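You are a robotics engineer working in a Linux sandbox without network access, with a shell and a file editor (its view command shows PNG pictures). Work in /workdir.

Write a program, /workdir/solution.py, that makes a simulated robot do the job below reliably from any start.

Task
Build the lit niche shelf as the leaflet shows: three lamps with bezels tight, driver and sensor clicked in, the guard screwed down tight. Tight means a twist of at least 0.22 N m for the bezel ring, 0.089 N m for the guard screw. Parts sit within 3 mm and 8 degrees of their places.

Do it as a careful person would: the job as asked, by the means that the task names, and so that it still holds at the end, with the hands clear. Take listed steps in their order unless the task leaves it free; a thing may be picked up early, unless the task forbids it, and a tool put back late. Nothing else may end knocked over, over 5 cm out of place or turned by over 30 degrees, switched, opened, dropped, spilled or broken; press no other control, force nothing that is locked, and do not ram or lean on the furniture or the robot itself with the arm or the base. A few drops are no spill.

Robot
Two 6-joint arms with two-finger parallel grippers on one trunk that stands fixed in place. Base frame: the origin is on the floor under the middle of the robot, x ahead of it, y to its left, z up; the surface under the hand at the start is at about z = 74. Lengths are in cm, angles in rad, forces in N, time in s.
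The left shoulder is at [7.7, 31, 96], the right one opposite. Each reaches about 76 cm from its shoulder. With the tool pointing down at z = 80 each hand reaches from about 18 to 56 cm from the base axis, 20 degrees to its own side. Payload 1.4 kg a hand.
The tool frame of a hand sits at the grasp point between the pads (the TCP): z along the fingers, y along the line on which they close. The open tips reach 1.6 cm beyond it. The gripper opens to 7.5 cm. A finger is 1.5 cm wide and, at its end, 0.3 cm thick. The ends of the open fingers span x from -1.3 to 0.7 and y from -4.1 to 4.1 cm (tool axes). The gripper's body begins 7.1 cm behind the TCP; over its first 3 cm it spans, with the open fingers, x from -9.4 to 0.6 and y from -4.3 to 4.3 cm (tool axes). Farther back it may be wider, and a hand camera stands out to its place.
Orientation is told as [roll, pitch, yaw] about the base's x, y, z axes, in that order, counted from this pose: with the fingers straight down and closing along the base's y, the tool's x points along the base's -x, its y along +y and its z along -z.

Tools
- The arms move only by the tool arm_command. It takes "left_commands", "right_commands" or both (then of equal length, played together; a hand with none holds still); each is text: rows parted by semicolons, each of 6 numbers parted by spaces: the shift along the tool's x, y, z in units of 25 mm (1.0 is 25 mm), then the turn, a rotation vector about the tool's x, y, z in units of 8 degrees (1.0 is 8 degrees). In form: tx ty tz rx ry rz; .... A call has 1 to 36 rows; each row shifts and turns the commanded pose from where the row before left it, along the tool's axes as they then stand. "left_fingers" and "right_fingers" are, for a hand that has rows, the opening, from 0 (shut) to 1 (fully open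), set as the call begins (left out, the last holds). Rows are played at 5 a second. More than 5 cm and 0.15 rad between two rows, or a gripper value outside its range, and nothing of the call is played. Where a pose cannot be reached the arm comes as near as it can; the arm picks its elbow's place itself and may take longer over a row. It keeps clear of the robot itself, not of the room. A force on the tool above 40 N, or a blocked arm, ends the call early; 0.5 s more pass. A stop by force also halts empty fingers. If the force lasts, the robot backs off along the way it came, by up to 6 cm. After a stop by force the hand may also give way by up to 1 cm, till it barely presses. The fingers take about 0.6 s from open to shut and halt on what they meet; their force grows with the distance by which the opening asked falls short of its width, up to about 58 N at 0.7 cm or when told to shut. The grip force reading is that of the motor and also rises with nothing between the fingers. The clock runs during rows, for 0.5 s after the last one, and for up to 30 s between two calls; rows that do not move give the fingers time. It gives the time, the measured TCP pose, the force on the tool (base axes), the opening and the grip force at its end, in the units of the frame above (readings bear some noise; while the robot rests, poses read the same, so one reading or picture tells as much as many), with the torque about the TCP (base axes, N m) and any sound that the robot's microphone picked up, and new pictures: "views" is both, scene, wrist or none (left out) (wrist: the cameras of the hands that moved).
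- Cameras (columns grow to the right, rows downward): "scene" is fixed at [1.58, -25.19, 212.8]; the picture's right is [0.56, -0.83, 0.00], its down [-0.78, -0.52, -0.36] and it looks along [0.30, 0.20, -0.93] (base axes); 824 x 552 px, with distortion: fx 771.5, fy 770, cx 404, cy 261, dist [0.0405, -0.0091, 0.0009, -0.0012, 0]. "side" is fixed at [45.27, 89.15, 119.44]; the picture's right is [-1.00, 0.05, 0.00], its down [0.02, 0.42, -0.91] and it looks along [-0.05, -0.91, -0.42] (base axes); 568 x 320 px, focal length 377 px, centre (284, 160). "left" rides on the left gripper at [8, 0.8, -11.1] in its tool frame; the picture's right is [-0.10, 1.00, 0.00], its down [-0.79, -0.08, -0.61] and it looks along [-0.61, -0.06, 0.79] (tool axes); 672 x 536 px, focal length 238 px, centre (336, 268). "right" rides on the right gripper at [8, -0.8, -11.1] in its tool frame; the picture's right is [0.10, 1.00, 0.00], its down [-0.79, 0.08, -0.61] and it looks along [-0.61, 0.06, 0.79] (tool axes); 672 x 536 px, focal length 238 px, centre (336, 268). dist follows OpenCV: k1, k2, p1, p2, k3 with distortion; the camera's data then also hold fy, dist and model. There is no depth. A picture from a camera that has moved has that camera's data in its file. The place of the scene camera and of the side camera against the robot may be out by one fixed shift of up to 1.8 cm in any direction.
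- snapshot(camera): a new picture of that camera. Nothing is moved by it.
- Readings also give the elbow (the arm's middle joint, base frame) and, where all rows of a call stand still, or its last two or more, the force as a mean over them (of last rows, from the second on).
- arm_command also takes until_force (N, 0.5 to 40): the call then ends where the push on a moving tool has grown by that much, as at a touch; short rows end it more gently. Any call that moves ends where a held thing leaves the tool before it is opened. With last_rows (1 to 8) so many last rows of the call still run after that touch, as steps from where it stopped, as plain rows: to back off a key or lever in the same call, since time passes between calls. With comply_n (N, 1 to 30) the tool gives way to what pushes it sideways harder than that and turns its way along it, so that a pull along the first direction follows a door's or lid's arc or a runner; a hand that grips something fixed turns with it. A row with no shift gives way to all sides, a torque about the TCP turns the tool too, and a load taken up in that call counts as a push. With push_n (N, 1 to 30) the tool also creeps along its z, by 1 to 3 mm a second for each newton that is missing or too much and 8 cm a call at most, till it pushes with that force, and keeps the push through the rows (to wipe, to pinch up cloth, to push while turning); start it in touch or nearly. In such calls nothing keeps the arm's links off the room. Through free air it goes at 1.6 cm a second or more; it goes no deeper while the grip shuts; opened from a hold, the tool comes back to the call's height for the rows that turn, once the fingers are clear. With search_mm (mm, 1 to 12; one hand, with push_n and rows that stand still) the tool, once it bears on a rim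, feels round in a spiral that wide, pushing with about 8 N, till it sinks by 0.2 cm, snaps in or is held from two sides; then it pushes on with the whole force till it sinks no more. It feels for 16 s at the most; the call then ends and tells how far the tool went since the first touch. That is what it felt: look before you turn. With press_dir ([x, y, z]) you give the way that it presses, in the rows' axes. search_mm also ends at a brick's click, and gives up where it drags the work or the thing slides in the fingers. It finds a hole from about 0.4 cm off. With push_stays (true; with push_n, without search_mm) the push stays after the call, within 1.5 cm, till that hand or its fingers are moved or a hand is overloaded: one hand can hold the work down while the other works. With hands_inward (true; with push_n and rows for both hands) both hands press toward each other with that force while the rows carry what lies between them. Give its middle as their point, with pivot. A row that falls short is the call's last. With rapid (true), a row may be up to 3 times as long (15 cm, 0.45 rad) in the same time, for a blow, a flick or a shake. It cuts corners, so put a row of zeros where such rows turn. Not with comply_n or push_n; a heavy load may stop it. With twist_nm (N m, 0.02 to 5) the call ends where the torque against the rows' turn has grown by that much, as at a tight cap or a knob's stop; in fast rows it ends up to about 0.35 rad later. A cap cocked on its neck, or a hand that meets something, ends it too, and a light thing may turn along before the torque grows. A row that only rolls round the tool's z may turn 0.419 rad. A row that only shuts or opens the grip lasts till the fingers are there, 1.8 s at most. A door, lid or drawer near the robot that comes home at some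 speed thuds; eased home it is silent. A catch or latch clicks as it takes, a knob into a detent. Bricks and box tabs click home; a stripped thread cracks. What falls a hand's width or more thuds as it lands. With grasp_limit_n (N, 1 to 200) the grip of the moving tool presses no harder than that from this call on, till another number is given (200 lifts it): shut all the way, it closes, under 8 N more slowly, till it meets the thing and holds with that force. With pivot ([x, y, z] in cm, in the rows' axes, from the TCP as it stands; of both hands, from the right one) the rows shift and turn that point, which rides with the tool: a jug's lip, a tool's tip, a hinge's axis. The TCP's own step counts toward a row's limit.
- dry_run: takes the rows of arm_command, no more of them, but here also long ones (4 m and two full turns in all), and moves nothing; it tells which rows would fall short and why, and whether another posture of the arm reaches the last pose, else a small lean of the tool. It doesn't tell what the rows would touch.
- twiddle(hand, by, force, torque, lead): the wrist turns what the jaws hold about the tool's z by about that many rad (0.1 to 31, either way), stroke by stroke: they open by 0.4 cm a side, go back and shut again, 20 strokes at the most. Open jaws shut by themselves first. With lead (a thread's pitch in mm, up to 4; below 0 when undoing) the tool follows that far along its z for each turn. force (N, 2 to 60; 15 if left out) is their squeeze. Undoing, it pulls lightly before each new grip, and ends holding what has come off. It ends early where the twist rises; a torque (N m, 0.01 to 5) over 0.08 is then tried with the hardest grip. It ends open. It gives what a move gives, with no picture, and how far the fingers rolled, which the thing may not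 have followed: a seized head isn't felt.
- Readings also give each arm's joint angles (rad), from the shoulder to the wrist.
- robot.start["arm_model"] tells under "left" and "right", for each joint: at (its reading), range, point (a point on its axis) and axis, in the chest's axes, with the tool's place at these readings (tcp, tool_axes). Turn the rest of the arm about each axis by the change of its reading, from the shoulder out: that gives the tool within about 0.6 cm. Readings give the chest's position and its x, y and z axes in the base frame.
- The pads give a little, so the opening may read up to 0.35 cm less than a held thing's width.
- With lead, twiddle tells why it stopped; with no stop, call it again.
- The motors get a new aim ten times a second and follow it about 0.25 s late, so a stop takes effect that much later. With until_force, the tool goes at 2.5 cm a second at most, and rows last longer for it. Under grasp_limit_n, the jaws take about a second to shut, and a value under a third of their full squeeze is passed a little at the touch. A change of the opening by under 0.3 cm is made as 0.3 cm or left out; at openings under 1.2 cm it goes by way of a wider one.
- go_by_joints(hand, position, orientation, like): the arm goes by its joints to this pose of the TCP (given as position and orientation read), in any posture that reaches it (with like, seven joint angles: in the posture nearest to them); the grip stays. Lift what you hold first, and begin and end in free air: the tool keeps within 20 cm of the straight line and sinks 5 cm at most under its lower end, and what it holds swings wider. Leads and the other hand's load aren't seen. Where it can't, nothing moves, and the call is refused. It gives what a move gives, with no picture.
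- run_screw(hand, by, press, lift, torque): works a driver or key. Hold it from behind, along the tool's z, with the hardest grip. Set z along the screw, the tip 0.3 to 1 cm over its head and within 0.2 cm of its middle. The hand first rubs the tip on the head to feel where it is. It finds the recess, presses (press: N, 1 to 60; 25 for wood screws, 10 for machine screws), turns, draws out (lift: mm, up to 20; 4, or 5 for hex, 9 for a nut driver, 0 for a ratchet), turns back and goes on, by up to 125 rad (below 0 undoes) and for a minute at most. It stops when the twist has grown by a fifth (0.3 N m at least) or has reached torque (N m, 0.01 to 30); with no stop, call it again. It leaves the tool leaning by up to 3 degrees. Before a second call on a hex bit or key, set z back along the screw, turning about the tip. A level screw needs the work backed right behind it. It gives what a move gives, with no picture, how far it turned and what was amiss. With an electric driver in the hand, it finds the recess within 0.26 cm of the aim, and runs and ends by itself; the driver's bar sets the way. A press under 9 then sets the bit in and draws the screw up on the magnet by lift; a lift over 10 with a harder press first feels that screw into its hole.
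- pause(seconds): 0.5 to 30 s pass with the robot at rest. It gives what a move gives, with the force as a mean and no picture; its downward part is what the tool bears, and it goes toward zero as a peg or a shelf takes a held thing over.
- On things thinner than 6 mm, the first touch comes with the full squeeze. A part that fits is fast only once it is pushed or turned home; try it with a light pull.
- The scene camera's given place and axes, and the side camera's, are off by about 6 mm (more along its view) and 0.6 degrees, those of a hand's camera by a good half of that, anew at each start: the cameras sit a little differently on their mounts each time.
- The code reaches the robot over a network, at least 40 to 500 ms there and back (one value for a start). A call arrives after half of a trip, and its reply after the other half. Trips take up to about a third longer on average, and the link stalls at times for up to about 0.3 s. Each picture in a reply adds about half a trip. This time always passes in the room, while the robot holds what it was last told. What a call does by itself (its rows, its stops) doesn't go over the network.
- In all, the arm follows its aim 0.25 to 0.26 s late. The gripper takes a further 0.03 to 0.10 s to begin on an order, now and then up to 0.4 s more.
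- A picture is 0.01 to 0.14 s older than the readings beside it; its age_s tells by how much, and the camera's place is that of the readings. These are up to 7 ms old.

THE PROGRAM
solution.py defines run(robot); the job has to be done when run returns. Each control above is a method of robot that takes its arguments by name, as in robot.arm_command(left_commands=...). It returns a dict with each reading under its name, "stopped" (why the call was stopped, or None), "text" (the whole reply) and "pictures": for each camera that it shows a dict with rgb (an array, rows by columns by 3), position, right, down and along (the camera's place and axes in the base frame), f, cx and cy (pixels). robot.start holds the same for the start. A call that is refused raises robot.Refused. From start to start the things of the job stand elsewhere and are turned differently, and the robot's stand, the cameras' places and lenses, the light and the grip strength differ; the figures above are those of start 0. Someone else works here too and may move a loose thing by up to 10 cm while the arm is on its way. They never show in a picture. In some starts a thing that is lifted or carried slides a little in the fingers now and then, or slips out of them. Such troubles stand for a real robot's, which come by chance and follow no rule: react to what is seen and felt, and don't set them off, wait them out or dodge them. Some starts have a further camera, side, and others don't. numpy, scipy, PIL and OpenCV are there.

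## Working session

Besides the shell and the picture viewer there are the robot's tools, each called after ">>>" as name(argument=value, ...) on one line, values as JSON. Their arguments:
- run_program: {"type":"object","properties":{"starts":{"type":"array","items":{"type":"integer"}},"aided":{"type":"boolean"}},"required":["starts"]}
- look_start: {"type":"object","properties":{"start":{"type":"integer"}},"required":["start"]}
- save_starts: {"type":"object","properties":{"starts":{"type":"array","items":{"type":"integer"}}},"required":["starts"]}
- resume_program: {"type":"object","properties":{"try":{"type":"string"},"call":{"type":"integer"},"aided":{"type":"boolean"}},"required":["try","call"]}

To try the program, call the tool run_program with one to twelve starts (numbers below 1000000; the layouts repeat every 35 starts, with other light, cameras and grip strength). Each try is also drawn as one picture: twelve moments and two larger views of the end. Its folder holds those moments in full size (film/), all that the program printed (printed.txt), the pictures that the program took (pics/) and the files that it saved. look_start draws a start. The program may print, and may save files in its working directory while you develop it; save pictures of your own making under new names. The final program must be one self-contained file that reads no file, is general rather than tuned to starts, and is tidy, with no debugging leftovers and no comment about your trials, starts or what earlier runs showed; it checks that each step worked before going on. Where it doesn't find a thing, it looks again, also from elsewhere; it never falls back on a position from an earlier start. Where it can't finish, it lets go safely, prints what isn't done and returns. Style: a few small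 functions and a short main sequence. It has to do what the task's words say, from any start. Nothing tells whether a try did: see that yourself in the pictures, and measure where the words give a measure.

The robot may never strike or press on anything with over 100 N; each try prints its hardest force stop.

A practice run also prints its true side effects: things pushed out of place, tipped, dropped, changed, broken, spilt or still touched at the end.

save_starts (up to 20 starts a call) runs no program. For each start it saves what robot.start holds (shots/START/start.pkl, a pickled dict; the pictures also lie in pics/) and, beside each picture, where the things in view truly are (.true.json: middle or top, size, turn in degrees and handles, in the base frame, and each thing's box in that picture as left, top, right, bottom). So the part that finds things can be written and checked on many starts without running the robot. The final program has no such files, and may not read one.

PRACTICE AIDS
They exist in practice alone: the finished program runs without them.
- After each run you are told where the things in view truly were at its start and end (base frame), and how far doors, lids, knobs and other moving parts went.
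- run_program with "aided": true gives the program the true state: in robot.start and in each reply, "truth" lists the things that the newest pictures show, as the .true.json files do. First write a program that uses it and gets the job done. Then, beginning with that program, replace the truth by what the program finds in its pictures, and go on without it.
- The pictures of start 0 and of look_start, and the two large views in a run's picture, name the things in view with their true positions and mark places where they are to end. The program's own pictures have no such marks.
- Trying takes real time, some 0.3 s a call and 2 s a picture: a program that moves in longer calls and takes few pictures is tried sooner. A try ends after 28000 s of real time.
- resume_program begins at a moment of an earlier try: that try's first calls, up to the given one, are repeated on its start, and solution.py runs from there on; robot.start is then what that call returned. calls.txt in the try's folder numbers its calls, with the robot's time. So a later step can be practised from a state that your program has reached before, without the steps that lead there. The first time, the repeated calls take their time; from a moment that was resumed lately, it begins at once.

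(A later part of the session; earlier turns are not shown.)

```bash
cd /workdir && cat src/e_scene.py src/f_rig.py src/g_parts.py
```

```text
# ---------------------------------------------------------------- the table as the scene camera shows it

CELL = 0.25
GRID = np.stack(np.meshgrid(np.arange(8, 86, CELL), np.arange(-68, 68, CELL), indexing="ij"), -1)
TRAY, TRAY_TOP, TRAYS_APART = (14.65, 12.85), TABLE + 0.9, 63


def level(z, points=GRID):
    return np.concatenate([points, np.full(points.shape[:-1] + (1,), z)], -1)


def cells(points):
    """Column and row of the grid for these points."""
    return (points[..., 1::-1] - GRID[0, 0, ::-1]) / CELL


def disc(radius):
    return cv2.getStructuringElement(cv2.MORPH_ELLIPSE, (2 * round(radius / CELL) + 1,) * 2)


def tone(rgb, wood):
    """Lightness, blueness and greenness over those of the table's wood."""
    r, g, b = np.moveaxis(np.log((rgb + 8) / (wood + 8)), -1, 0)
    return np.stack([g, b - r, g - (r + b) / 2], -1).astype(np.float32)


def likeness(tones, colour):
    return np.exp(-(((tones[..., :2] - colour[:2]) / colour[2:]) ** 2).sum(-1)).astype(np.float32)


def peaks(scores, apart, least, most):
    """Row and column of the highest places that lie this many cells apart, best first."""
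    scores, found = scores.copy(), []
    while len(found) < most and scores.max() > least:
        found.append(np.unravel_index(np.argmax(scores), scores.shape))
        cv2.circle(scores, (int(found[-1][1]), int(found[-1][0])), int(apart), 0, -1)
    return found


def on_level(view, point, z):
    """Where the line of sight through this point meets a height."""
    return view.eye + (point - view.eye) * (z - view.eye[2]) / (point[2] - view.eye[2])


def tray_scores(lightness, shown, yaw):
    """How well a tray with this turn fits each cell, by the step or the thin shadow along its edges."""
    spin = cv2.getRotationMatrix2D(cells(np.array([45.0, 0])).tolist(), -np.degrees(yaw), 1)
    turned, shown = (cv2.warpAffine(image, spin, image.shape[::-1]) for image in (lightness, shown))
    n, m, score = round(TRAY[0] / CELL), round(TRAY[1] / CELL), 0
    for axis, along, off in ((0, (2 * m, 1), n), (1, (1, 2 * n), m)):
        for way in (-1, 1):
            inside, outside = np.roll(turned, 2 * way, axis), np.roll(turned, -2 * way, axis)
            line_like = np.clip(np.minimum(inside, outside) - turned, -0.02, 0.06)
            step_like = np.clip(outside - inside, -0.02, 0.1)
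            score = score + np.roll(cv2.blur((line_like + 0.3 * step_like) * shown, along), -way * off, axis)
    return cv2.warpAffine(score, cv2.invertAffineTransform(spin), score.shape[::-1])


class Scene:
    """One picture, laid flat over the table."""
    LEVEL = 76.6

    def __init__(self, view):
        self.view = view
        pixels = view.project(level(self.LEVEL))
        rgb, self.free = sample(view.image, pixels), sample(view.free, pixels) > 0.9
        warm = self.free & (gap(move(52), (17, 55), GRID) == 0) & (abs(rgb[..., 2] / (rgb[..., 0] + 1) - 0.68) < 0.14)
        self.wood = np.median(rgb[warm & (rgb[..., 1] > np.percentile(rgb[warm, 1], 25))], 0)
        self.tones = tone(rgb, self.wood)

    def clutter(self):
        """Where something other than wood stands."""
        odd = ((self.tones[..., 1] > 0.2) | (self.tones[..., 0] < -0.7)) & self.free
        return cv2.morphologyEx(odd.astype(np.uint8), cv2.MORPH_OPEN, disc(0.75))

    def specks(self):
        """How much each cell looks like a small bit of metal that lies alone on wood."""
        around = [(cv2.medianBlur(np.clip(100 * self.tones[..., k] + 128, 0, 255).astype(np.uint8), 13) - 128.0) / 100
                  for k in (0, 1)]
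        lighter, bluer = self.tones[..., 0] - around[0], self.tones[..., 1] - np.maximum(around[1], -0.03)
        metal = cv2.GaussianBlur(np.maximum(bluer, 0) + 0.25 * abs(lighter) * (bluer > 0.02), (0, 0), 1.2)
        ring = cv2.circle(np.zeros((19, 19)), (9, 9), 6, 1, 2)
        bare = cv2.erode((self.free & (self.clutter() == 0) & (around[0] > -0.65)).astype(np.uint8), disc(1.0))
        return (metal - 3 * cv2.filter2D(metal, -1, ring / ring.sum())) * bare

    def spots(self, kind, most, where=True):
        """Poses where the colours are those of this kind of thing, with their scores, best first."""
        if kind is SCREW:
            scores = 6 * self.specks() * where
            return [(scores[at], move(*GRID[at], self.LEVEL)) for at in peaks(scores, 1.0 / CELL, 0.2, most)]
        size = max(kind.half) + kind.radius + 2
        local = np.stack(np.meshgrid(span(size, CELL), span(size, CELL), indexing="ij"), -1)
        yaws = np.arange(0, PI, 0.08) if any(kind.half) else [0.0]
        maps = [(likeness(self.tones, colour) * self.free, inner, outer) for colour, inner, outer in kind.looks]
        scores = np.ones((len(yaws),) + self.free.shape, np.float32)
        for score, yaw in zip(scores, yaws):
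            distance = gap(turn(yaw * Z), kind.half, local)
            for like, inner, outer in maps:
                zone = ((distance >= inner) & (distance <= outer)).astype(np.float32)
                seen = cv2.filter2D(self.free.astype(np.float32), -1, zone / zone.sum())
                score *= np.maximum(cv2.filter2D(like, -1, zone / zone.sum()), 0) / np.maximum(seen, 0.7)
        best = scores.max(0) ** (1 / len(maps)) * where
        return [(best[at], move(*GRID[at], self.LEVEL) @ turn(yaws[np.argmax(scores[:, at[0], at[1]])] * Z))
                for at in peaks(best, (1.5 * kind.radius + 1.2 * max(kind.half)) / CELL, 0.15, most)]

    def search(self, edges, poses, blur, spread):
        """The best fit of a flat model near the best of these poses."""
        scores = np.concatenate([edge_scores(self.view, edges, some, blur) for some in np.array_split(poses, 20)])
        best = poses[np.argmax(scores)]
        return Fit([self.view], lambda eye: edges, best, [spread, spread, 0.01, 1e-4, 1e-4, 0.03], (3, 2, 2))

    def shelf(self):
        for _, T in self.spots(SHELF, 1):
            T[2, 3] = SHELF_TOP
            poses = [shifted(T @ turn((a + b) * Z), span(1.5, 0.3), span(1.5, 0.3)) for a in (0, PI) for b in span(0.08, 0.04)]
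            fit = self.search(SHELF_EDGES[::2], np.concatenate(poses), 1.5, 1.0)
            trace("scene shelf", fit.share)
            if fit.share > 0.5:
                return fit.pose
        raise Trouble("the shelf is not in sight")

    def table_edge(self):
        """A pose on the table's near edge, with x pointing over the table."""
        poses = np.concatenate([shifted(move(25, 0, TABLE) @ turn(a * Z), span(14, 0.4), [0]) for a in span(0.075, 0.015)])
        strips = [np.c_[np.full(56, x), span(55, 2)[:56], np.zeros(56)] for x in (-2, -0.6, 0.6, 2)]
        pixels = self.view.project(np.array([carry_all(poses, strip) for strip in strips]))
        wooden = likeness(tone(sample(self.view.image, pixels), self.wood), TABLE_WOOD)
        rise = (wooden[2:].mean(0) - wooden[:2].mean(0)) * (sample(self.view.free, pixels).min(0) > 0.9)
        return poses[np.argmax(rise.sum(1))]

    def trays(self, edge, shelf):
        """The two trays, which stand left and right of the shelf behind the table's edge."""
        pixels, yaws = self.view.project(level(TRAY_TOP)), span(0.14, 0.0175)
        lightness = tone(sample(self.view.image, pixels), self.wood)[..., 0]
        shown = (sample(self.view.free, pixels) > 0.9) & (gap(shelf, SHELF.half, GRID) > 2.0)
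        scores = np.array([tray_scores(lightness, cv2.erode(shown.astype(np.uint8), disc(0.5)), yaw) for yaw in yaws])
        best = scores.max(0) + (gap(edge @ move(TRAY[0] + 7), (4, 50), GRID) == 0)
        with_partner = best + np.roll(cv2.dilate(best, np.ones((round(8 / CELL),) * 2)), round(TRAYS_APART / CELL), 1)
        left = peaks(with_partner * (GRID[..., 1] > 10), 1, 0, 1)[0]
        right = peaks(best * (gap(move(*GRID[left]) @ move(y=-TRAYS_APART), (4, 4), GRID) == 0), 1, 0, 1)[0]
        return [move(*GRID[at], TRAY_TOP) @ turn(yaws[np.argmax(scores[:, at[0], at[1]])] * Z) for at in (left, right)]


# ---------------------------------------------------------------- both arms and what is known of the table

class Rig:
    """The arms, the shelf and the parts. A Kalman filter over the arms' errors and the shelf's place
    ties the arms and the cameras together."""

    def __init__(self, robot):
        self.robot = robot
        self.arms = [Arm(robot, side) for side in SIDES]
        self.state = np.r_[USUAL_ERRORS, USUAL_ERRORS, 0, 0, 0]
        self.doubt = block_diag(*[arm.first_doubt() for arm in self.arms], np.eye(3))
        self.scene_shift = np.zeros(3)
        self.fitted = []        # parts on the shelf, with their poses in its frame
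        self.loose = []         # what the scene camera takes for parts, the likeliest first
        self.strays = []        # parts that were let go somewhere and should be looked for there first
        self.edge = self.trays = self.clutter = self.bare = None

    @property
    def shelf(self):
        return move(*self.state[-3:-1], SHELF_TOP) @ turn(self.state[-1] * Z)

    def put_shelf(self, T, shift, angle):
        self.state[-3:] = *T[:2, 3], yaw_of(T)
        self.doubt[-3:], self.doubt[:, -3:] = 0, 0
        self.doubt[-3:, -3:] = np.diag([shift, shift, angle]) ** 2

    def set_state(self, state):
        self.state = state
        for arm, errors in zip(self.arms, state[:-3].reshape(2, -1)):
            arm.set_errors(errors)

    def learn(self, arm, seen):
        """Take in that this arm's camera sees the shelf at the pose `seen`."""
        relative, before = inv(arm.pose) @ seen, self.state
        noise = np.diag([0.08, 0.08, 0.08, 0.004, 0.004, 0.002]) ** 2
        self.doubt += np.diag(([0.001] * 6 + [0.04] * 3 + [0] * 2) * 2 + [0.1, 0.1, 0.005]) ** 2

        def miss(state):
            self.set_state(state)
            return step_of(relative @ inv(self.shelf) @ arm.pose)

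        state = before
        for _ in range(2):
            r = miss(state)
            H = np.array([(r - miss(state + 1e-5 * e)) / 1e-5 for e in np.eye(len(state))]).T
            gain = self.doubt @ H.T @ np.linalg.inv(H @ self.doubt @ H.T + noise)
            state = before + gain @ (r + H @ (state - before))
        self.doubt = self.doubt - gain @ H @ self.doubt
        trace("learn", arm.side, miss(before) * [10, 10, 10, 57, 57, 57], miss(state) * [10, 10, 10, 57, 57, 57])
        self.set_state(state)

    def shelf_edges(self, eye):
        """The edges of the shelf and of the parts on it, as far as they are in sight."""
        edges = SHELF_EDGES
        for part in self.fitted:
            if part.kind is not SCREW:
                edges = unhidden(edges, eye, part.pose, part.kind.half, part.kind.radius + 0.15)
                edges = np.r_[edges, placed(part.pose, part.kind.edges(carry(inv(part.pose), eye)))]
        return edges

    def find_shelf(self, view, reach, angle):
        """The shelf as this picture shows it, searched within this many cm and rad of where it was."""
        step = max(0.12, reach / 14)
        poses = np.concatenate([shifted(self.shelf @ turn(a * Z), span(reach, step), span(reach, step))
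                                for a in span(angle, 0.03)])
        scores = edge_scores(view, self.shelf_edges(carry(inv(self.shelf), view.eye))[::3], poses, 1.5 + reach / 3)
        spread = [reach] * 3 + [0.005 + angle / 2] * 3
        fits = [Fit([view], self.shelf_edges, self.shelf, spread, (8, 6, 4, 3, 2, 2) if reach > 1.5 else (4, 3, 2), poses[k])
                for k in np.argsort(-scores)[:1 + 5 * (reach > 1.5)]]
        return max(fits, key=lambda fit: fit.score)

    def sight_shelf(self, arm, view):
        """Learn from this picture of the arm's camera; gives the shelf's pose as that picture shows it."""
        if arm.load:
            view.hide(carry(arm.pose @ arm.load.pose, arm.load.kind.outline()), 4)
        for reach, angle in ((1.2, 0.03), (3, 0.12)):
            fit = self.find_shelf(view, reach, angle)
            trace("shelf", reach, fit.count, round(fit.share, 2))
            if fit.share > 0.55 and fit.count > 60:
                relative = inv(arm.pose) @ fit.pose
                self.learn(arm, fit.pose)
                view.pose = arm.pose @ arm.mount
                return arm.pose @ relative
        raise Trouble("the shelf is not where it was")

    def nearest(self, point):
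        return min(self.arms, key=lambda arm: norm(point[:2] - arm.shoulder))

    def use(self, arm):
        """Have the other arm stand aside."""
        for other in self.arms:
            if other is not arm:
                other.park()
        return arm

    def scene(self):
        self.use(None)
        view = View(self.robot.snapshot(camera="scene")["pictures"]["scene"])
        view.pose[:3, 3] += self.scene_shift
        for arm in self.arms:
            for points in arm.outline():
                view.hide(points)
        return Scene(view)

    def study_shelf(self, swings=(0.0, -0.7, 0.7)):
        for arm in self.arms:
            for swing in swings:
                self.use(arm).travel(arm.viewpoint(self.shelf[:3, 3], swing * arm.sign, 8), width=OPEN)
                self.sight_shelf(arm, arm.look())

    def calibrate(self):
        """Find the shelf and the table, and learn the arms' and the cameras' errors."""
        for arm in self.arms:
            arm.calibrate_camera(self.robot.start["pictures"][arm.side])
        scene = self.scene()
        seen, edge = scene.shelf(), scene.table_edge()
        self.put_shelf(seen, 1.5, 0.015)
        self.study_shelf()
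        self.scene_shift = (self.shelf - seen)[:3, 3]
        self.edge, *self.trays = [move(*self.scene_shift) @ T for T in [edge] + scene.trays(edge, seen)]

    def wanted(self, kind):
        return len(kind.seats) - sum(part.kind is kind for part in self.fitted)

    def on_shelf(self):
        return [Part(SHELF, self.shelf)] + [Part(part.kind, self.shelf @ part.pose) for part in self.fitted]

    def surface(self, point):
        """The height of what lies under a point: shelf, tray or table."""
        if gap(self.shelf, SHELF.half, point) == 0:
            return SHELF_TOP
        return TRAY_TOP if any(gap(T, TRAY, point) == 0 for T in self.trays) else TABLE

    def sweep(self):
        """The table as the hands' cameras show it from above."""
        for arm in self.arms:
            for x, y in ((10, 18), (32, 18), (32, 42), (10, 42)):
                self.use(arm).travel(arm.viewpoint(carry(self.edge, [x, y * arm.sign, 0]), 0, 14), width=OPEN)
                yield Scene(arm.look())

    def survey(self, closely=False):
        """See where the loose parts may be and what else stands on the table."""
        scene, found = self.scene(), []
        shelf, *fitted = self.on_shelf()
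        where = carry(inv(self.edge), level(TABLE))[..., 0] > 0.5
        for part in fitted:
            where &= part.distance(GRID) > 0.8
        for each in self.sweep() if closely else [scene]:
            for kind in filter(self.wanted, PARTS):
                for score, T in each.spots(kind, self.wanted(kind) + (6 if kind is SCREW else 2), where):
                    height = 0.5 if kind is SCREW else kind.height
                    T[:3, 3] = on_level(each.view, T[:3, 3], self.surface(T[:3, 3]) + height)
                    found.append((score / (1 + 2 * (shelf.distance(T[:3, 3]) == 0)), Part(kind, T)))
        self.loose = []
        for _, part in sorted(found, key=lambda each: -each[0]):
            if all(other.kind is not part.kind or other.distance(part.middle) > 0.5 for other in self.loose):
                self.loose.append(part)
        self.clutter = scene.clutter() * where * (shelf.distance(GRID) > 2.5)
        self.bare = where & (likeness(scene.tones, SHADED) > 0.3) & scene.free

    def likely(self):
        return [part for kind in PARTS for part in [p for p in self.loose if p.kind is kind][:self.wanted(kind)]]


# ---------------------------------------------------------------- parts in the hands' pictures

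def leanings(most):
    """Upright, and leaning to all sides by up to this angle."""
    rings = np.linspace(0, most, round(most / 0.27) + 1)[1:]
    return [move()] + [turn(t * np.array([np.cos(a), np.sin(a), 0])) for t in rings for a in np.arange(8) * PI / 4]


def on_side(kind, yaws):
    """Turns of a part that lies on its side."""
    return [turn(a * Z) @ turn(kind.lying[1] * Y) for a in yaws]


def levelled(T):
    """The pose with its z upright, or straight down if it is nearer to that."""
    up = T[:3, 2] * np.sign(T[2, 2])
    return move(*T[:3, 3]) @ turn(np.cross(up, Z)) @ move(*-T[:3, 3]) @ T


def refit(views, kind, T, shift=0.5):
    """The fit of a part that lies near this pose; level, unless the pictures speak against it."""
    lean, spin = 0.02 + kind.leans / 3, 0.2 if kind.ways else 1e-4
    fit = Fit(views, kind.edges, T, [shift] * 3 + [lean, lean, spin], (4, 3, 2, 2))
    if abs(fit.pose[2, 2]) < 0.975:
        return fit
    flat = Fit(views, kind.edges, levelled(fit.pose), [shift] * 3 + [0.006, 0.006, spin], (3, 2, 2))
    return flat if flat.score > 0.85 * fit.score else fit


def search_part(view, kind, near, reach=2.0):
    """The best fit of a part within reach of a pose."""
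    near = move(*near[:3, 3]) @ turn(yaw_of(near) * Z)
    turns = leanings(kind.leans)
    if any(kind.half):
        turns = [turn((a + b) * Z) for a in (0, PI) for b in span(0.1, 0.1)]
    elif kind is SENSOR:
        turns += [move(z=-kind.height) @ turn(PI * X)] + [move(z=-1) @ R for R in on_side(kind, span(2.9, 0.48))]
    starts = []
    for R in turns:
        poses = shifted(near @ R, span(reach, 0.2), span(reach, 0.2), span(1, 1))
        scores = edge_scores(view, kind.edges(carry(inv(near @ R), view.eye))[::2], poses, 2.0)
        starts.append((scores.max(), poses[np.argmax(scores)]))
    fits = []
    for _, T in sorted(starts, key=lambda each: -each[0])[:5]:
        T = refit([view], kind, T).pose
        if kind.ways and not any(kind.half):
            poses = [T @ turn(a * Z) for a in np.arange(0, 2 * PI / kind.ways, 0.08)]
            T = max(poses, key=lambda T: edge_scores(view, kind.edges(carry(inv(T), view.eye)), T, 1.0))
        fits.append(refit([view], kind, T))
    return max(fits, key=lambda fit: fit.score)


def metal(view):
    """How much each pixel differs from the wood around it as bare steel does."""
    rgb = view.rgb.copy()
    rgb[view.free == 0] = np.median(rgb[view.free > 0], 0)
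    over_wood = np.log((view.rgb + np.float32(8)) / (cv2.medianBlur(rgb, 41) + np.float32(8)))
    bluer, lighter = over_wood[..., 2] - over_wood[..., 0], over_wood[..., 1]
    return np.clip(np.maximum(bluer / 0.2, (abs(lighter + 0.1) - 0.3) / 0.5), 0, 1)


def screw_scores(view, shine, poses, length):
    """How well a screw's outline fits at these poses, which are all turned alike."""
    T = poses[len(poses) // 2]
    middle, mask = view.project(carry(T, -0.4 * Z)), np.zeros((64, 64), np.uint8)
    for rings in (((0.3, 0), (0.4, 0.12), (0.4, 0.31)), ((0.2, 0.31), (0.2, length))):
        points = np.vstack([arc(-z * Z, r, Z, 16)[:, :3] for r, z in rings])
        hull = cv2.convexHull((16 * (view.project(carry(T, points)) - middle + 32)).astype(np.int32))
        cv2.fillConvexPoly(mask, hull, 255, cv2.LINE_AA, 4)
    away = cv2.distanceTransform((mask < 70).astype(np.uint8), cv2.DIST_L2, 3)
    offsets = np.argwhere(away < 4.5)[:, ::-1] - 32
    inside, sector = away[away < 4.5] == 0, (np.arctan2(*offsets.T) % (2 * PI) // (PI / 3))
    zones = np.array([inside] + [~inside & (sector == k) for k in range(6)], np.float32).T
    pixels = view.project(carry_all(poses, -0.4 * Z[None])) + offsets
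    free = sample(view.free, pixels)
    means = (sample(shine, pixels) * free) @ zones / np.maximum(free @ zones, 0.5 * zones.sum(0) + 1e-6)
    return means[:, 0] - 0.7 * means[:, 1:].mean(1) - 0.4 * means[:, 1:].max(1)


def search_screw(views, options):
    """Score and pose of the best of these options: each is a stack of poses, with the length that shows."""
    shines, best = [metal(view) for view in views], (-9, None)
    for poses, length in options:
        scores = np.mean([screw_scores(view, shine, poses, length) for view, shine in zip(views, shines)], 0)
        best = max(best, (scores.max(), poses[np.argmax(scores)]), key=lambda each: each[0])
    return best


def spot_screw(view, foot):
    """Score and pose of a screw that lies or stands near this point of a surface."""
    grid = span(2.4, 0.1)
    options = [(shifted(move(*foot + SCREW.lying[0] * Z) @ R, grid, grid), 1.35) for R in on_side(SCREW, np.arange(24) * PI / 12)]
    standing = search_screw([view], [(shifted(move(*foot + SCREW.height * Z), grid, grid), 0.85)])
    return max(search_screw([view], options), (standing[0] - 0.06, standing[1]), key=lambda each: each[0])


def track_screw(views, T, reach):
    length, deep = (0.85 if T[2, 2] > 0.7 else 1.35), len(views) > 1
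    for shift, step, turns in ((reach, 0.1, [0]), (0.2, 0.04, span(0.24, 0.08))):
        spun = [move(*T[:3, 3]) @ turn(a * Z) @ move(*-T[:3, 3]) @ T for a in turns]
        grid = span(shift, step), span(shift, step), span(0.6 * shift * deep, 1.5 * step)
        score, T = search_screw(views, [(shifted(each, *grid), length) for each in spun])
    return score, T


def track(views, part, reach=1.4):
    """The pose of a part that should lie near where it was; the last picture is the newest."""
    kind, view = part.kind, views[-1]
    if kind is SCREW:
        score, T = track_screw(views, part.pose, reach)
        good = score > 0.3
    else:
        poses = shifted(part.pose, span(reach, 0.12), span(reach, 0.12))
        scores = edge_scores(view, kind.edges(carry(inv(part.pose), view.eye)), poses)
        fit = refit(views, kind, poses[np.argmax(scores)])
        score, T, good = fit.share, fit.pose, fit.share > 0.55
    trace("track", kind.name, round(score, 2), (T - part.pose)[:3, 3], "tilt", np.degrees(tilt_of(T)).round())
    if not good:
        raise Trouble(f"the {kind.name} is not where it was")
    return T


def track_load(view, hand, load):
    """How a part sits in the fingers, between which it may have slid or tipped."""
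    kind, pads = load.kind, move(z=1.3)
    if kind is SCREW:
        return load.pose
    poses = np.array([hand @ move(x, 0, z) @ pads @ turn(a * Y) @ inv(pads) @ load.pose
                      for x in span(0.9, 0.15) for z in span(0.6, 0.2) for a in span(0.36, 0.09)])
    scores = edge_scores(view, kind.edges(carry(inv(hand @ load.pose), view.eye)), poses)
    spread = [0.3, 0.06, 0.15, 0.012, 0.1, 0.02]
    fits = [Fit([view], kind.edges, T, spread, (3, 2, 2), axes=hand) for T in (hand @ load.pose, poses[np.argmax(scores)])]
    fit = fits[int(fits[1].score > 1.15 * fits[0].score)]
    trace("load", fit is fits[1], round(fit.share, 2), fit.count, step_of(inv(pads) @ inv(hand) @ fit.pose @ inv(load.pose) @ pads) * [10, 10, 10, 57, 57, 57])
    if fit.share < 0.5:
        raise Trouble(f"the {kind.name} has moved in the fingers")
    return inv(hand) @ fit.pose
```

```bash
cd /workdir && cat src/h_plan.py src/i_skills.py src/j_main.py
```

```text
# ---------------------------------------------------------------- choosing grasps and places

class Ground:
    """How high things stand on the table, one part left out. Their sides slope, to keep the hand off them."""
    SLOPE = 2.0

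    def __init__(self, rig, without=None):
        parts, clutter = rig.likely() + rig.on_shelf(), rig.clutter.copy()
        for part in parts + [without] * bool(without):
            clutter[part.distance(GRID) < (0.5 if part.kind is SCREW else 2.2)] = 0
        clutter = cv2.morphologyEx(clutter, cv2.MORPH_OPEN, disc(0.5)) | (GRID[..., 0] < 12)
        things = [(TRAY_TOP + 3, cv2.distanceTransform(1 - clutter, cv2.DIST_L2, 3) * CELL)]
        things += [(TRAY_TOP, gap(T, TRAY, GRID)) for T in rig.trays]
        things += [(carry(part.pose, part.kind.outline())[:, 2].max(), part.distance(GRID)) for part in parts
                   if without is None or norm(part.middle - without.middle) > 0.5 + 0.5 * without.kind.radius]
        self.height = np.max([np.maximum(top - self.SLOPE * away, TABLE) for top, away in things], 0).astype(np.float32)
        self.room = cv2.distanceTransform((rig.bare & (self.height == TABLE)).astype(np.uint8), cv2.DIST_L2, 3) * CELL

    def under(self, points):
        return np.maximum(sample(self.height, cells(points)), TABLE)

    def free_places(self, kind, near, most=16):
        """Points of the bare table with room for a part and the fingers, those next to `near` first."""
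        reach = np.min([norm(GRID - [6, 30 * sign]) for sign in (-1, 1)], 0)
        good = (self.room > kind.radius + max(kind.half) + 1.5) & (reach > 22) & (reach < 47) & (GRID[..., 0] > 20)
        return [np.r_[GRID[at], TABLE] for at in peaks(good / (1 + norm(GRID - near[:2])), 5 / CELL, 0, most)]


def opening(kind):
    return min(kind.width + 1.7, OPEN)


def grasps(kind):
    """Poses of the tool in the frame of a part."""
    yaws = [0, PI] if any(kind.half) else np.arange(24) * PI / 12
    pitches = np.radians(np.arange(-132, 228, 6) if kind.lying else np.arange(-36, 49, 6))
    return np.array([hand_at([*handle, -kind.depth], yaw, pitch) @ inv(pad_point(kind, pitch))
                     for handle in kind.handles for yaw in yaws for pitch in pitches])


def pad_point(kind, pitch):
    """The place between the pads that goes to a part's grasping depth."""
    return move(0.12, 0, 1.3) if kind.lying else move(np.clip(1.5 * pitch, -0.5, 0.5), 0, 1.55)


def likes(kind, T):
    """All poses in which a part is the same as in this one."""
    n = kind.ways or 24
    return np.array([T @ turn(2 * PI * k / n * Z) for k in range(n)])


def costs(arm, ground, poses, width, steep=0.5):
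    """How bad these poses of the tool are: for their tilt, the joints' limits and what the hand would touch."""
    cost = np.full(poses.shape[:-2], np.inf)
    ok = PI - tilt_of(poses) < 0.92
    margins = arm.margins(raised(poses[ok], 1.5)) - [0, 0, 0.08, 0, 0, 0]
    ok[ok] = margins.min(-1) > 0.03
    if ok.any():
        margins, poses = margins[margins.min(-1) > 0.03], poses[ok]
        points = carry_all(poses, hand_points(width))
        deep = np.maximum((ground.under(points) - points[..., 2]).max(-1) - 0.1, 0)
        cost[ok] = (((PI - tilt_of(poses)) / steep) ** 2 + (poses[:, 2, 1] / 0.3) ** 2
                    + 3 * np.exp(-margins / 0.13).sum(-1) + np.where(deep < 1.2, (deep / 0.2) ** 2, np.inf))
    return cost


def rests(kind, point):
    """Poses in which a part may be put down at a point."""
    yaws = np.arange(12) * PI / 6
    poses = [move(*point + kind.height * Z) @ turn(a * Z) for a in yaws] * (kind is not SCREW)
    if kind.lying:
        poses += [move(*point + kind.lying[0] * Z) @ R for R in on_side(kind, yaws)]
    if kind is SENSOR:
        poses += [T @ turn(0.28 * Y) for T in poses[12:]]
    return poses


def plan(rig, part, seat, tried=()):
    """The arm and the grasp for a part, and where to put it down first if it can't go straight to its seat.

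    `seat` is in the base frame; with None the part only goes out of the way. Poses of the tool in `tried` are avoided.
    """
    kind, ground, width = part.kind, Ground(rig, part), opening(part.kind)
    if not kind.ways and abs(part.pose[2, 2]) < 0.999:
        part.pose = part.pose @ turn(np.arctan2(-part.pose[2, 1], -part.pose[2, 0]) * Z)
    holds = grasps(kind)
    again = sum(8 * (np.einsum("nij,ij->n", (part.pose @ holds)[:, :3, :3], T[:3, :3]) > 2.8) for T in tried)
    take = np.array([costs(arm, ground, part.pose @ holds, width) + again for arm in rig.arms])
    give = np.zeros_like(take)
    if seat is not None:
        ends = likes(kind, raised(seat, kind.short))[:, None] @ holds
        give = np.array([costs(arm, ground, ends, width, 0.25).min(0) for arm in rig.arms])
    total, stages = (take + give + (np.inf if seat is None else 0))[:, None], [None]
    if total.min() > 5 and kind is not SHELF:
        near = np.array([30, 50 * np.sign(part.pose[1, 3])]) if seat is None else rig.shelf[:2, 3]
        stages += [T for point in ground.free_places(kind, near) for T in rests(kind, point)]
        if len(stages) > 1:
            put = np.array([costs(arm, ground, np.array(stages[1:])[:, None] @ holds, width) for arm in rig.arms])
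            later = (put + give[:, None]).min((0, 2))
            total = np.concatenate([total, take[:, None] + put + later[:, None] + 4], 1)
    a, s, g = np.unravel_index(np.argmin(total), total.shape)
    trace("plan", kind.name, part.pose[:3, 3], "tilt", np.degrees(tilt_of(part.pose)).round(), rig.arms[a].side, "direct",
          total[:, 0].min().round(1), "best", total.min().round(1), "take", take[a, g].round(1), "hand tilt",
          np.degrees(PI - tilt_of(part.pose @ holds[g])).round(), None if s == 0 else stages[s][:3, 3])
    if np.isinf(total.min()):
        raise Trouble(f"no hand can take the {kind.name} where it lies")
    return rig.arms[a], holds[g], stages[s]


# ---------------------------------------------------------------- finding, taking and putting down

def examine(rig, guess):
    """Have a close look at a place where a part may be; gives the part, or None."""
    kind, arm = guess.kind, rig.use(rig.nearest(guess.middle))
    arm.travel(arm.viewpoint(guess.middle), width=OPEN)
    view, foot = arm.look(), np.r_[guess.middle[:2], rig.surface(guess.middle)]
    if kind is SCREW:
        score, T = spot_screw(view, foot)
    else:
        fit = search_part(view, kind, move(*foot + kind.height * Z) if kind.lying else guess.pose)
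        score, T = fit.share, fit.pose
    part = Part(kind, T)
    trace("examine", kind.name, arm.side, guess.middle, round(score, 2), part.middle - guess.middle, "tilt", np.degrees(tilt_of(T)).round())
    trace("picture", "examine", arm, view, part)
    done = any(other.kind is kind and norm(other.middle - part.middle) < 1.5 for other in rig.on_shelf())
    return part if score > (0.42 if kind is SCREW else 0.7) and not done else None


def find(rig, kind):
    """The loose parts of a kind, one after the other, each seen from close by."""
    for closely in (False, True):
        rig.survey(closely)
        for guess in [part for part in rig.strays + rig.loose if part.kind is kind]:
            rig.strays = [part for part in rig.strays if part is not guess]
            part = examine(rig, guess)
            if part:
                yield part


def pick(rig, arm, part, grasp):
    kind = part.kind
    rig.use(arm).travel(arm.within_reach(raised(part.pose @ grasp, kind.depth + 4)), width=opening(kind))
    views = [arm.look()]
    trace("picture", "high", arm, views[-1], part)
    part.pose = track(views, part)
    arm.rehearse(raised(part.pose @ grasp, kind.depth + 0.7), within=0.1, tries=2)
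    views.append(arm.look())
    trace("picture", "hover", arm, views[-1], part)
    part.pose = track(views, part, 0.8)
    rig.strays.insert(0, part)
    goal, graze = part.pose @ grasp, 0.2 * (kind is SCREW and part.pose[2, 2] < 0.7)
    miss = arm.lower(raised(goal, -graze), kind.depth + 1.2)
    trace("lowered", miss * [10, 10, 10, 57, 57, 57])
    if miss[2] > 0.4 + graze:
        raise Trouble(f"the fingers met something beside the {kind.name}")
    held = move(*carry(inv(arm.pose), goal[:3, 3]) * [1, 0, 1]) @ inv(grasp)
    arm.shut(45 if kind in (SCREW, SHELF) else 30)
    trace("shut", arm.width, arm.squeeze)
    if abs(arm.width - kind.width) > 0.25 + 0.03 * kind.width:
        raise Trouble(f"the fingers did not get the {kind.name}")
    arm.load, arm.weight = Part(kind, held), kind.weight
    rig.strays.remove(part)


def check_hold(arm):
    kind = arm.load.kind
    if arm.width < 0.6 * kind.width:
        arm.load, arm.weight = None, 0.0
        raise Trouble(f"the {kind.name} slipped out of the fingers")


def let_go(rig, arm):
    """Open the fingers and go up; gives the part where it should now be."""
    part = Part(arm.load.kind, arm.pose @ arm.load.pose)
    arm.load, arm.weight = None, 0.0
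    rig.strays.insert(0, part)
    arm.press(0)
    arm.open(opening(part.kind))
    arm.straight(arm.within_reach(raised(arm.pose, part.kind.depth + 2.5)), step=1.0)
    return part


def put(rig, arm, T):
    """Put the load down in this pose."""
    arm.straight(arm.within_reach(raised(arm.pose, 2)), step=1.0)
    arm.travel(raised(T @ inv(arm.load.pose), 3))
    check_hold(arm)
    arm.load.pose = track_load(arm.look(), arm.pose, arm.load)
    arm.lower(raised(T @ inv(arm.load.pose), -0.4), 2.0)
    let_go(rig, arm)


# ---------------------------------------------------------------- fitting

def sight(rig, arm, seat):
    """Look at the load and the shelf; gives the pose of the tool at which the load would be in its seat."""
    view = arm.look()
    check_hold(arm)
    trace("picture", "sight", arm, view, Part(arm.load.kind, arm.pose @ arm.load.pose))
    arm.load.pose = track_load(view, arm.pose, arm.load)
    return rig.sight_shelf(arm, view) @ seat @ inv(arm.load.pose)


def off_seat(arm, goal):
    """How far the load is over its seat, and how far it is turned from it."""
    here, there = arm.pose @ arm.load.pose, goal @ arm.load.pose
    trace("off seat", (here - there)[:3, 3] * 10, step_of(inv(there) @ here)[3:] * 57)
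    return (here - there)[2, 3], norm(step_of(inv(there) @ here)[3:5])


def wiggle(arm, goal, radius, twist):
    """Slide the load round in a spiral while it bears on the rim."""
    part, t = goal @ arm.load.pose, np.arange(1, 25) / 24
    path = [move(*radius * min(k + 0.3, 1) * np.array([np.cos(6 * PI * k), np.sin(6 * PI * k), 0]))
            @ part @ turn(twist * np.sin(10 * PI * k) * Z) @ inv(arm.load.pose) for k in t]
    arm.send([arm.aim_at(T) for T in path + [goal]], rest=1)


def insert(rig, arm, seat):
    """Bring the load down into a seat; gives that seat as the load is turned in it."""
    kind, ground = arm.load.kind, Ground(rig)
    seats = likes(kind, raised(seat, kind.short))
    seat = seats[np.argmin(costs(arm, ground, rig.shelf @ seats @ inv(arm.load.pose), opening(kind), 0.25))]
    rim = kind.entry - kind.short
    arm.straight(arm.within_reach(raised(arm.pose, 2)), step=1.0)
    arm.travel(raised(rig.shelf @ seat @ inv(arm.load.pose), rim + 1.5))
    goal = sight(rig, arm, seat)
    for nudge in ((0, 0), (0, 0), (1, 0), (-1, 0), (0, 1), (0, -1)):
        arm.rehearse(raised(goal, rim + 0.35))
        goal = sight(rig, arm, seat)
        aim = move(*goal[:3, :2] @ nudge * 0.13) @ raised(goal, -0.25)
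        arm.lower(aim, rim + 1.1)
        if off_seat(arm, goal)[0] > 0.15:
            wiggle(arm, aim, 0.3, 0.03 * bool(kind.ways))
        goal = sight(rig, arm, seat)
        height, lean = off_seat(arm, goal)
        if height < 0.25 and lean < 0.07:
            return raised(seat, -kind.short)
    raise Trouble(f"the {kind.name} does not go in")


def check_seat(rig, arm, kind, seat, over=0.0):
    """See that a part sits in its seat, or this far over it."""
    view = arm.look()
    want = rig.sight_shelf(arm, view) @ raised(seat, over)
    trace("picture", "check", arm, view, Part(kind, want))
    if kind is SCREW:
        return
    T = track([view], Part(kind, want), 0.5)
    shift, turned = on_level(view, T[:3, 3], want[2, 3]) - want[:3, 3], step_of(inv(want) @ T)[3:]
    trace("check", kind.name, shift * 10, (T - want)[2, 3] * 10, turned * 57)
    if norm(shift) > 0.3 or norm(turned) > 0.12:
        raise Trouble(f"the {kind.name} does not sit right")


def click_in(rig, kind, seat, offset):
    """Press a part home with the shut fingers."""
    point = carry(rig.shelf @ raised(seat, kind.short), offset)
    arm = rig.use(rig.nearest(point))
    way = point[:2] - arm.shoulder
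    hand = hand_at(1.55 * Z, np.arctan2(way[1], way[0]))
    arm.travel(raised(move(*point) @ hand, 2.5), width=0, grasp_limit_n=12)
    goal = move(*carry(rig.sight_shelf(arm, arm.look()) @ raised(seat, kind.short), offset)) @ hand
    arm.rehearse(raised(goal, 0.6))
    arm.lower(raised(goal, -0.3), 1.3)
    arm.clicked = False
    for force in (6, 12, 17, 22, 26, 30, 33, 36):
        arm.press(force, goal)
        trace("press", force, (arm.pose - goal)[:3, 3] * 10, arm.reply[arm.side + "_contact_force"], arm.clicked)
        if arm.clicked:
            break
    arm.press(0, goal)
    arm.straight(raised(goal, 3), width=OPEN)
    if not arm.clicked:
        raise Trouble(f"the {kind.name} does not click in")
    return arm


def longest_stroke(rig, point, yaws):
    """The arm that can turn the farthest over a point without a break, and the yaws of that turn."""
    poses, runs = np.array([hand_at(point, yaw) for yaw in yaws]), []
    for arm in sorted(rig.arms, key=lambda arm: norm(point[:2] - arm.shoulder)):
        good = np.flatnonzero((arm.margins(poses) - [0, 0, 0.06, 0, 0, 0.1]).min(-1) > 0.04)
        runs += [(arm, yaws[run[:27]]) for run in np.split(good, np.flatnonzero(np.diff(good) > 1) + 1)]
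    return max(runs, key=lambda run: len(run[1]))


def screw_home(rig, kind, seat, yaws, depth, grip, torque, push):
    """Turn a ring or a screw clockwise, stroke by stroke, till it resists with this torque."""
    tool, width = (1.55 - depth) * Z, min(kind.width * 1.25 + 0.5, OPEN)
    arm, yaws = longest_stroke(rig, carry(rig.shelf @ seat, tool), yaws)
    rig.use(arm).travel(hand_at(carry(rig.shelf @ seat, tool + 3 * Z), yaws[len(yaws) // 2]), width=width)
    point = carry(rig.sight_shelf(arm, arm.look()) @ seat, tool)
    stroke = [hand_at(point, yaw) for yaw in yaws]
    arm.travel(raised(stroke[0], 3))
    arm.rehearse(raised(stroke[0], depth + kind.short + 0.4), within=0.1, tries=2)
    arm.lower(stroke[0], depth + 1.5)
    for n in range(int(60 / (yaws[0] - yaws[-1]))):
        arm.shut(grip)
        trace("stroke", n, yaws[0] - yaws[-1], arm.width, arm.squeeze, (arm.pose[:3, 3] - point) * 10, arm.reply[arm.side + "_ft_torque"])
        try:
            arm.send([arm.aim_at(T, push) for T in stroke], twist_nm=torque)
        except Stopped:
            trace("tight", yaws[0] - yaw_of(arm.pose @ DOWN), arm.reply[arm.side + "_ft_torque"])
            break
        trace("     end", arm.width, arm.squeeze, (arm.pose[:3, 3] - point) * 10, arm.reply[arm.side + "_ft_torque"])
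        arm.send([arm.aim_at(T) for T in [stroke[-1]] * 2 + stroke[::-1]], width=width)
    arm.open(width)
    arm.straight(raised(arm.pose, depth + 2.5), step=1.0)
    arm.jump(raised(arm.pose, 0.5))
    return arm


# ---------------------------------------------------------------- the job

def recover(rig):
    """After trouble: have both hands empty and in free air."""
    for arm in rig.arms:
        if not arm.parked:
            if arm.load is None:
                arm.open(min(arm.width + 1.5, OPEN))
            arm.straight(arm.within_reach(raised(arm.pose, 4)), step=1.0)
            arm.jump(arm.aloft(arm.pose))
            if arm.load and arm.width > 0.6 * arm.load.kind.width:
                kind, ground = arm.load.kind, Ground(rig)
                places = np.array([T for point in ground.free_places(kind, arm.pose[:3, 3]) for T in rests(kind, point)])
                put(rig, arm, places[np.argmin(costs(arm, ground, places @ inv(arm.load.pose), opening(kind)))])
            arm.load, arm.weight = None, 0.0


def shelf_goal(rig):
    """Where both arms reach all of the shelf: near the table's edge, between the trays."""
    middle = (rig.trays[0][1, 3] + rig.trays[1][1, 3]) / 2
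    edge = carry(rig.edge, middle * Y)[0]
    yaw = -PI / 2 if edge < 26 and abs(wrap(yaw_of(rig.shelf) + PI / 2)) < 0.8 else PI / 2
    return move(max(min(edge + 9, 38), edge + 7.3, 32), middle, SHELF_TOP) @ turn(yaw * Z)


def make_room(rig, goal):
    """Set aside the parts that lie where the shelf is to go."""
    rig.survey()
    for guess in rig.likely():
        if Part(SHELF, goal).distance(guess.middle) < guess.kind.radius + 0.8 and Part(SHELF, rig.shelf).distance(guess.middle):
            part = examine(rig, guess)
            if part:
                arm, grasp, stage = plan(rig, part, None)
                pick(rig, arm, part, grasp)
                put(rig, arm, stage)
                rig.survey()


def move_shelf(rig):
    goal, shelf = shelf_goal(rig), Part(SHELF, rig.shelf)
    trace("goal", goal[:3, 3], yaw_of(goal), "from", shelf.pose[:3, 3], yaw_of(shelf.pose))
    make_room(rig, goal)
    arm, grasp, _ = plan(rig, shelf, goal)
    pick(rig, arm, shelf, grasp)
    path = np.array([between(shelf.pose, goal, t) for t in np.linspace(0, 1, 25)])
    underside = shifted(move(), span(15, 1), span(8.5, 0.85))[:, :3, 3]
    lift = Ground(rig, shelf).under(carry_all(path, underside)).max() - TABLE + 1.2
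    arm.send([arm.aim_at(raised(path[0], z) @ inv(arm.load.pose)) for z in np.linspace(0, lift, 6)], rest=1)
    trace("lifted", lift, arm.width, arm.reply[arm.side + "_contact_force"], (arm.pose @ arm.load.pose - path[0])[:3, 3])
    check_hold(arm)
    arm.send([arm.aim_at(raised(T, lift) @ inv(arm.load.pose)) for T in path])
    check_hold(arm)
    trace("set down", arm.lower(raised(goal, -0.5) @ inv(arm.load.pose), lift + 0.5))
    rig.put_shelf(let_go(rig, arm).pose, 1.0, 0.05)
    rig.study_shelf()


def seat_part(rig, kind, seat, tried):
    """Find a part and bring it to its seat, if need be by way of the table."""
    while True:
        part = next(find(rig, kind), None)
        if part is None:
            raise Trouble(f"no loose {kind.name} is in sight")
        arm, grasp, stage = plan(rig, part, rig.shelf @ seat, tried)
        pick(rig, arm, part, grasp)
        if stage is None:
            break
        put(rig, arm, stage)
    seat = insert(rig, arm, seat)
    part = let_go(rig, arm)
    check_seat(rig, arm, kind, seat, kind.short)
    rig.strays.remove(part)
    rig.fitted.append(Part(kind, seat))


def fasten(rig, part):
    kind, seat = part.kind, part.pose
    if kind in (SENSOR, DRIVER):
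        arm = click_in(rig, kind, seat, 3.0 * X * (kind is DRIVER))
    elif kind is BEZEL:
        arm = screw_home(rig, kind, seat, np.arange(3.4, -3.4, -0.13), 1.2, 14, 0.26, 4)
    elif kind is SCREW:
        facing = wrap(yaw_of(rig.shelf) + PI * (seat[0, 3] < POCKET[0]))
        arm = screw_home(rig, kind, seat, facing - span(1.43, 0.13), 0.4, 45, 0.1, 0)
    else:
        return
    check_seat(rig, arm, kind, seat)


def persist(rig, step, *arguments, tries=5):
    """Do a step, trying again after trouble."""
    for left in reversed(range(tries)):
        try:
            return step(rig, *arguments)
        except Trouble as trouble:
            trace("TROUBLE", trouble)
            recover(rig)
            if not left:
                raise
```

```bash
cd /workdir && cat y1.py y2.py debug.py b.sh o.sh build.py pv.py
```

```text
def stage(rig, name, step, *a, **k):
    t = max(arm.reply['time_s'] for arm in rig.arms); say('=====', name, 'at', round(t))
    try: persist(rig, step, *a, **k); say('##', name, 'OK', round(max(arm.reply['time_s'] for arm in rig.arms) - t)); return True
    except Trouble as e: say('##', name, 'FAILED', e); return False
def job(robot, kinds, most=3, tries=3):
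    rig = Rig(robot); RIG.append(rig); rig.calibrate()
    if not stage(rig, 'shelf', move_shelf, tries=1): return
    for kind in kinds:
        for n, seat in enumerate(kind.seats[:most]):
            if stage(rig, f'{kind.name} {n}', seat_part, kind, seat, [], tries=tries) and kind.short:
                stage(rig, f'fasten {n}', fasten, rig.fitted[-1], tries=1)
    rig.use(None)
def stage(rig, name, step, *a, **k):
    t = max(arm.reply['time_s'] for arm in rig.arms); say('=====', name, 'at', round(t))
    try: persist(rig, step, *a, **k); say('##', name, 'OK', round(max(arm.reply['time_s'] for arm in rig.arms) - t)); return True
    except Trouble as e: say('##', name, 'FAILED', e); return False
def job(robot, kinds, most=3, tries=3):
    rig = Rig(robot); RIG.append(rig); rig.calibrate()
    if not stage(rig, 'shelf', move_shelf, tries=1): return
    for kind in kinds:
        for n, seat in enumerate(kind.seats[:most]):
            if stage(rig, f'{kind.name} {n}', seat_part, kind, seat, [], tries=tries) and kind.short:
                stage(rig, f'fasten {n}', fasten, rig.fitted[-1], tries=1)
    rig.use(None)
def run(robot): job(robot, [HOUSING], 1, 2)


# ---- development only
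import os, pickle, time, traceback
np.set_printoptions(precision=2, suppress=True, linewidth=200)
_out = open('out.txt', 'w'); _n = [0]; _calls = [0]; QUIET = set(); REPLAY = None; RIG = []
def say(*a): print(f'{_calls[0]:4d}', *a, file=_out, flush=True)
def keep(name, obj):
    _n[0] += 1
    pickle.dump(obj, open(f'k{_n[0]:03d}_{name}.pkl', 'wb'))
def trace(what, *a):
    if what == 'send':
        r = a[0].reply
        extra = [l for l in r['text'].split('\n') if not l.startswith(('left_', 'right_', 'chest', 'time_s')) and 'joints allow' not in l]
        if extra: say('   !', r['time_s'], a[0].side, extra)
    elif what == 'picture':
        name, arm, view, part = a
        d = dict(view.__dict__, image=None, rgb=cv2.imencode('.png', view.rgb, [cv2.IMWRITE_PNG_COMPRESSION, 1])[1], free=cv2.imencode('.png', view.free.astype(np.uint8))[1])
        pickle.dump(dict(view=d, hand=arm.pose, width=arm.width, side=arm.side, kind=part.kind.name, pose=part.pose, truth=arm.reply.get('truth'), shelf=RIG[0].shelf), open(f'p{_calls[0]:04d}_{name}_{part.kind.name.split()[-1]}.pkl', 'wb'))
    elif what in QUIET: pass
    else: say('  ', what, *a)
class Tape:
    def __init__(self, robot):
        self.robot, self.file, self.old = robot, open('tape.pkl', 'wb'), []
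        self.Refused = getattr(robot, 'Refused', Exception)
        if REPLAY:
            f = open(REPLAY[0] + '/tape.pkl', 'rb')
            try:
                while len(self.old) <= REPLAY[1]: self.old.append(pickle.load(f))
            except EOFError: pass
        self.start = self.serve('start', {})
    def serve(self, name, args):
        if self.old:
            was, old_args, reply = self.old.pop(0)
            assert was == name, (was, name, _calls[0])
            pickle.dump((was, old_args, reply), self.file); self.file.flush()
            for cam, p in reply.get('pictures', {}).items():
                p['rgb'] = cv2.imdecode(p['rgb'], 1)
            return reply
        reply = self.robot.start if name == 'start' else getattr(self.robot, name)(**args)
        light = dict(reply, pictures={c: dict(p, rgb=cv2.imencode('.png', p['rgb'], [cv2.IMWRITE_PNG_COMPRESSION, 1])[1]) for c, p in reply.get('pictures', {}).items()})
        pickle.dump((name, args, light), self.file); self.file.flush()
        return reply
    def __getattr__(self, name):
        def call(**args):
            reply = self.serve(name, args); _calls[0] += 1
            return reply
        return call
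#!/bin/bash
cd /workdir && python3 build.py "$1" $2 $3
#!/bin/bash
# o.sh [from call] [run prefix]: print newest out.txt
d=$(ls -d /workdir/runs/${2:-}* | tail -1); echo $d; awk -v n=${1:-45} '($1+0>=n)||!($1~/^[0-9]+$/)' $d/out.txt | cut -c1-260
# build.py MAIN [run_folder call]: development build, optionally replaying a tape up to a call
import glob,sys
src=''.join(open(f).read() for f in sorted(glob.glob('/workdir/src/[a-x]_*.py')))
tail="""

_run = run
def run(robot):
    try: _run(Tape(robot))
    except Exception:
        say(traceback.format_exc()); print('EXC')
"""
if len(sys.argv)>2: tail+=f"REPLAY = ({glob.glob('/workdir/runs/'+sys.argv[2]+'*')[0]!r}, {int(sys.argv[3])})\n"
open('/workdir/solution.py','w').write(src+open('/workdir/debug.py').read()+'\n\n'+open(sys.argv[1]).read()+tail)
compile(open('/workdir/solution.py').read(),'s','exec')
# pv.py runprefix pattern[,pattern] cols size [half-window px] : crops round the part of the kept pictures
from data import *
import os
KINDS['shelf']=SHELF
def load(f):
    d=pickle.load(open(f,'rb'));v=dict(d['view']);v['rgb']=cv2.imdecode(v['rgb'],1);v['free']=cv2.imdecode(v['free'],0).astype(np.float32)
    d['view']=unview(v);d['kind']=KINDS[d['kind']];d['name']=f.split('/')[1].split('start')[1]+':'+os.path.basename(f)[1:-4].lstrip('0');return d
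def files(run,pats): return sorted(f for p in pats.split(',') for f in glob.glob(f'runs/{run}/p*{p}*.pkl'))
def crop(d,size,half,T=None,dots=True):
    v=d['view'];T=d['pose'] if T is None else T;u=v.project(carry(T,-d['kind'].height/3*Z)).astype(int);u=np.clip(u,0,[671,535])
    c=np.pad(v.rgb,((half,half),(half,half),(0,0)))[u[1]:u[1]+2*half,u[0]:u[0]+2*half,::-1];k=size/2/half
    im=cv2.resize(c,None,fx=k,fy=k,interpolation=cv2.INTER_CUBIC);px=lambda P:((v.project(carry(T,P))-u+half+.5)*k*16-8).astype(np.int32)
    if dots and d['kind'] is SCREW:
        for r,z in ((.4,.15),(.2,1.31)): cv2.polylines(im,[px(arc(-z*Z,r,Z,16)[:,:3])],True,(0,255,0),1,cv2.LINE_AA,4)
    elif dots:
        for p in px(d['kind'].edges(carry(inv(T),v.eye))[:,:3]): cv2.circle(im,tuple(map(int,p)),12,(0,255,0),-1,cv2.LINE_AA,4)
    return label(im,d['name'])
def true_of(d,kind=None,near=None):
    kind=kind or d['kind'];near=d['pose'][:3,3] if near is None else near
    ts=[t for t in d['truth'] or [] if t['name'].endswith(kind.name)]
    return min(ts,key=lambda t:norm(np.array(t['centre'])-near)) if ts else None
if __name__=='__main__':
    a=sys.argv;mont([crop(load(f),int(a[4]),int(a[5]) if len(a)>5 else 70,dots=len(a)<7) for f in files(a[1],a[2])],int(a[3]),'v/a.png')
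```

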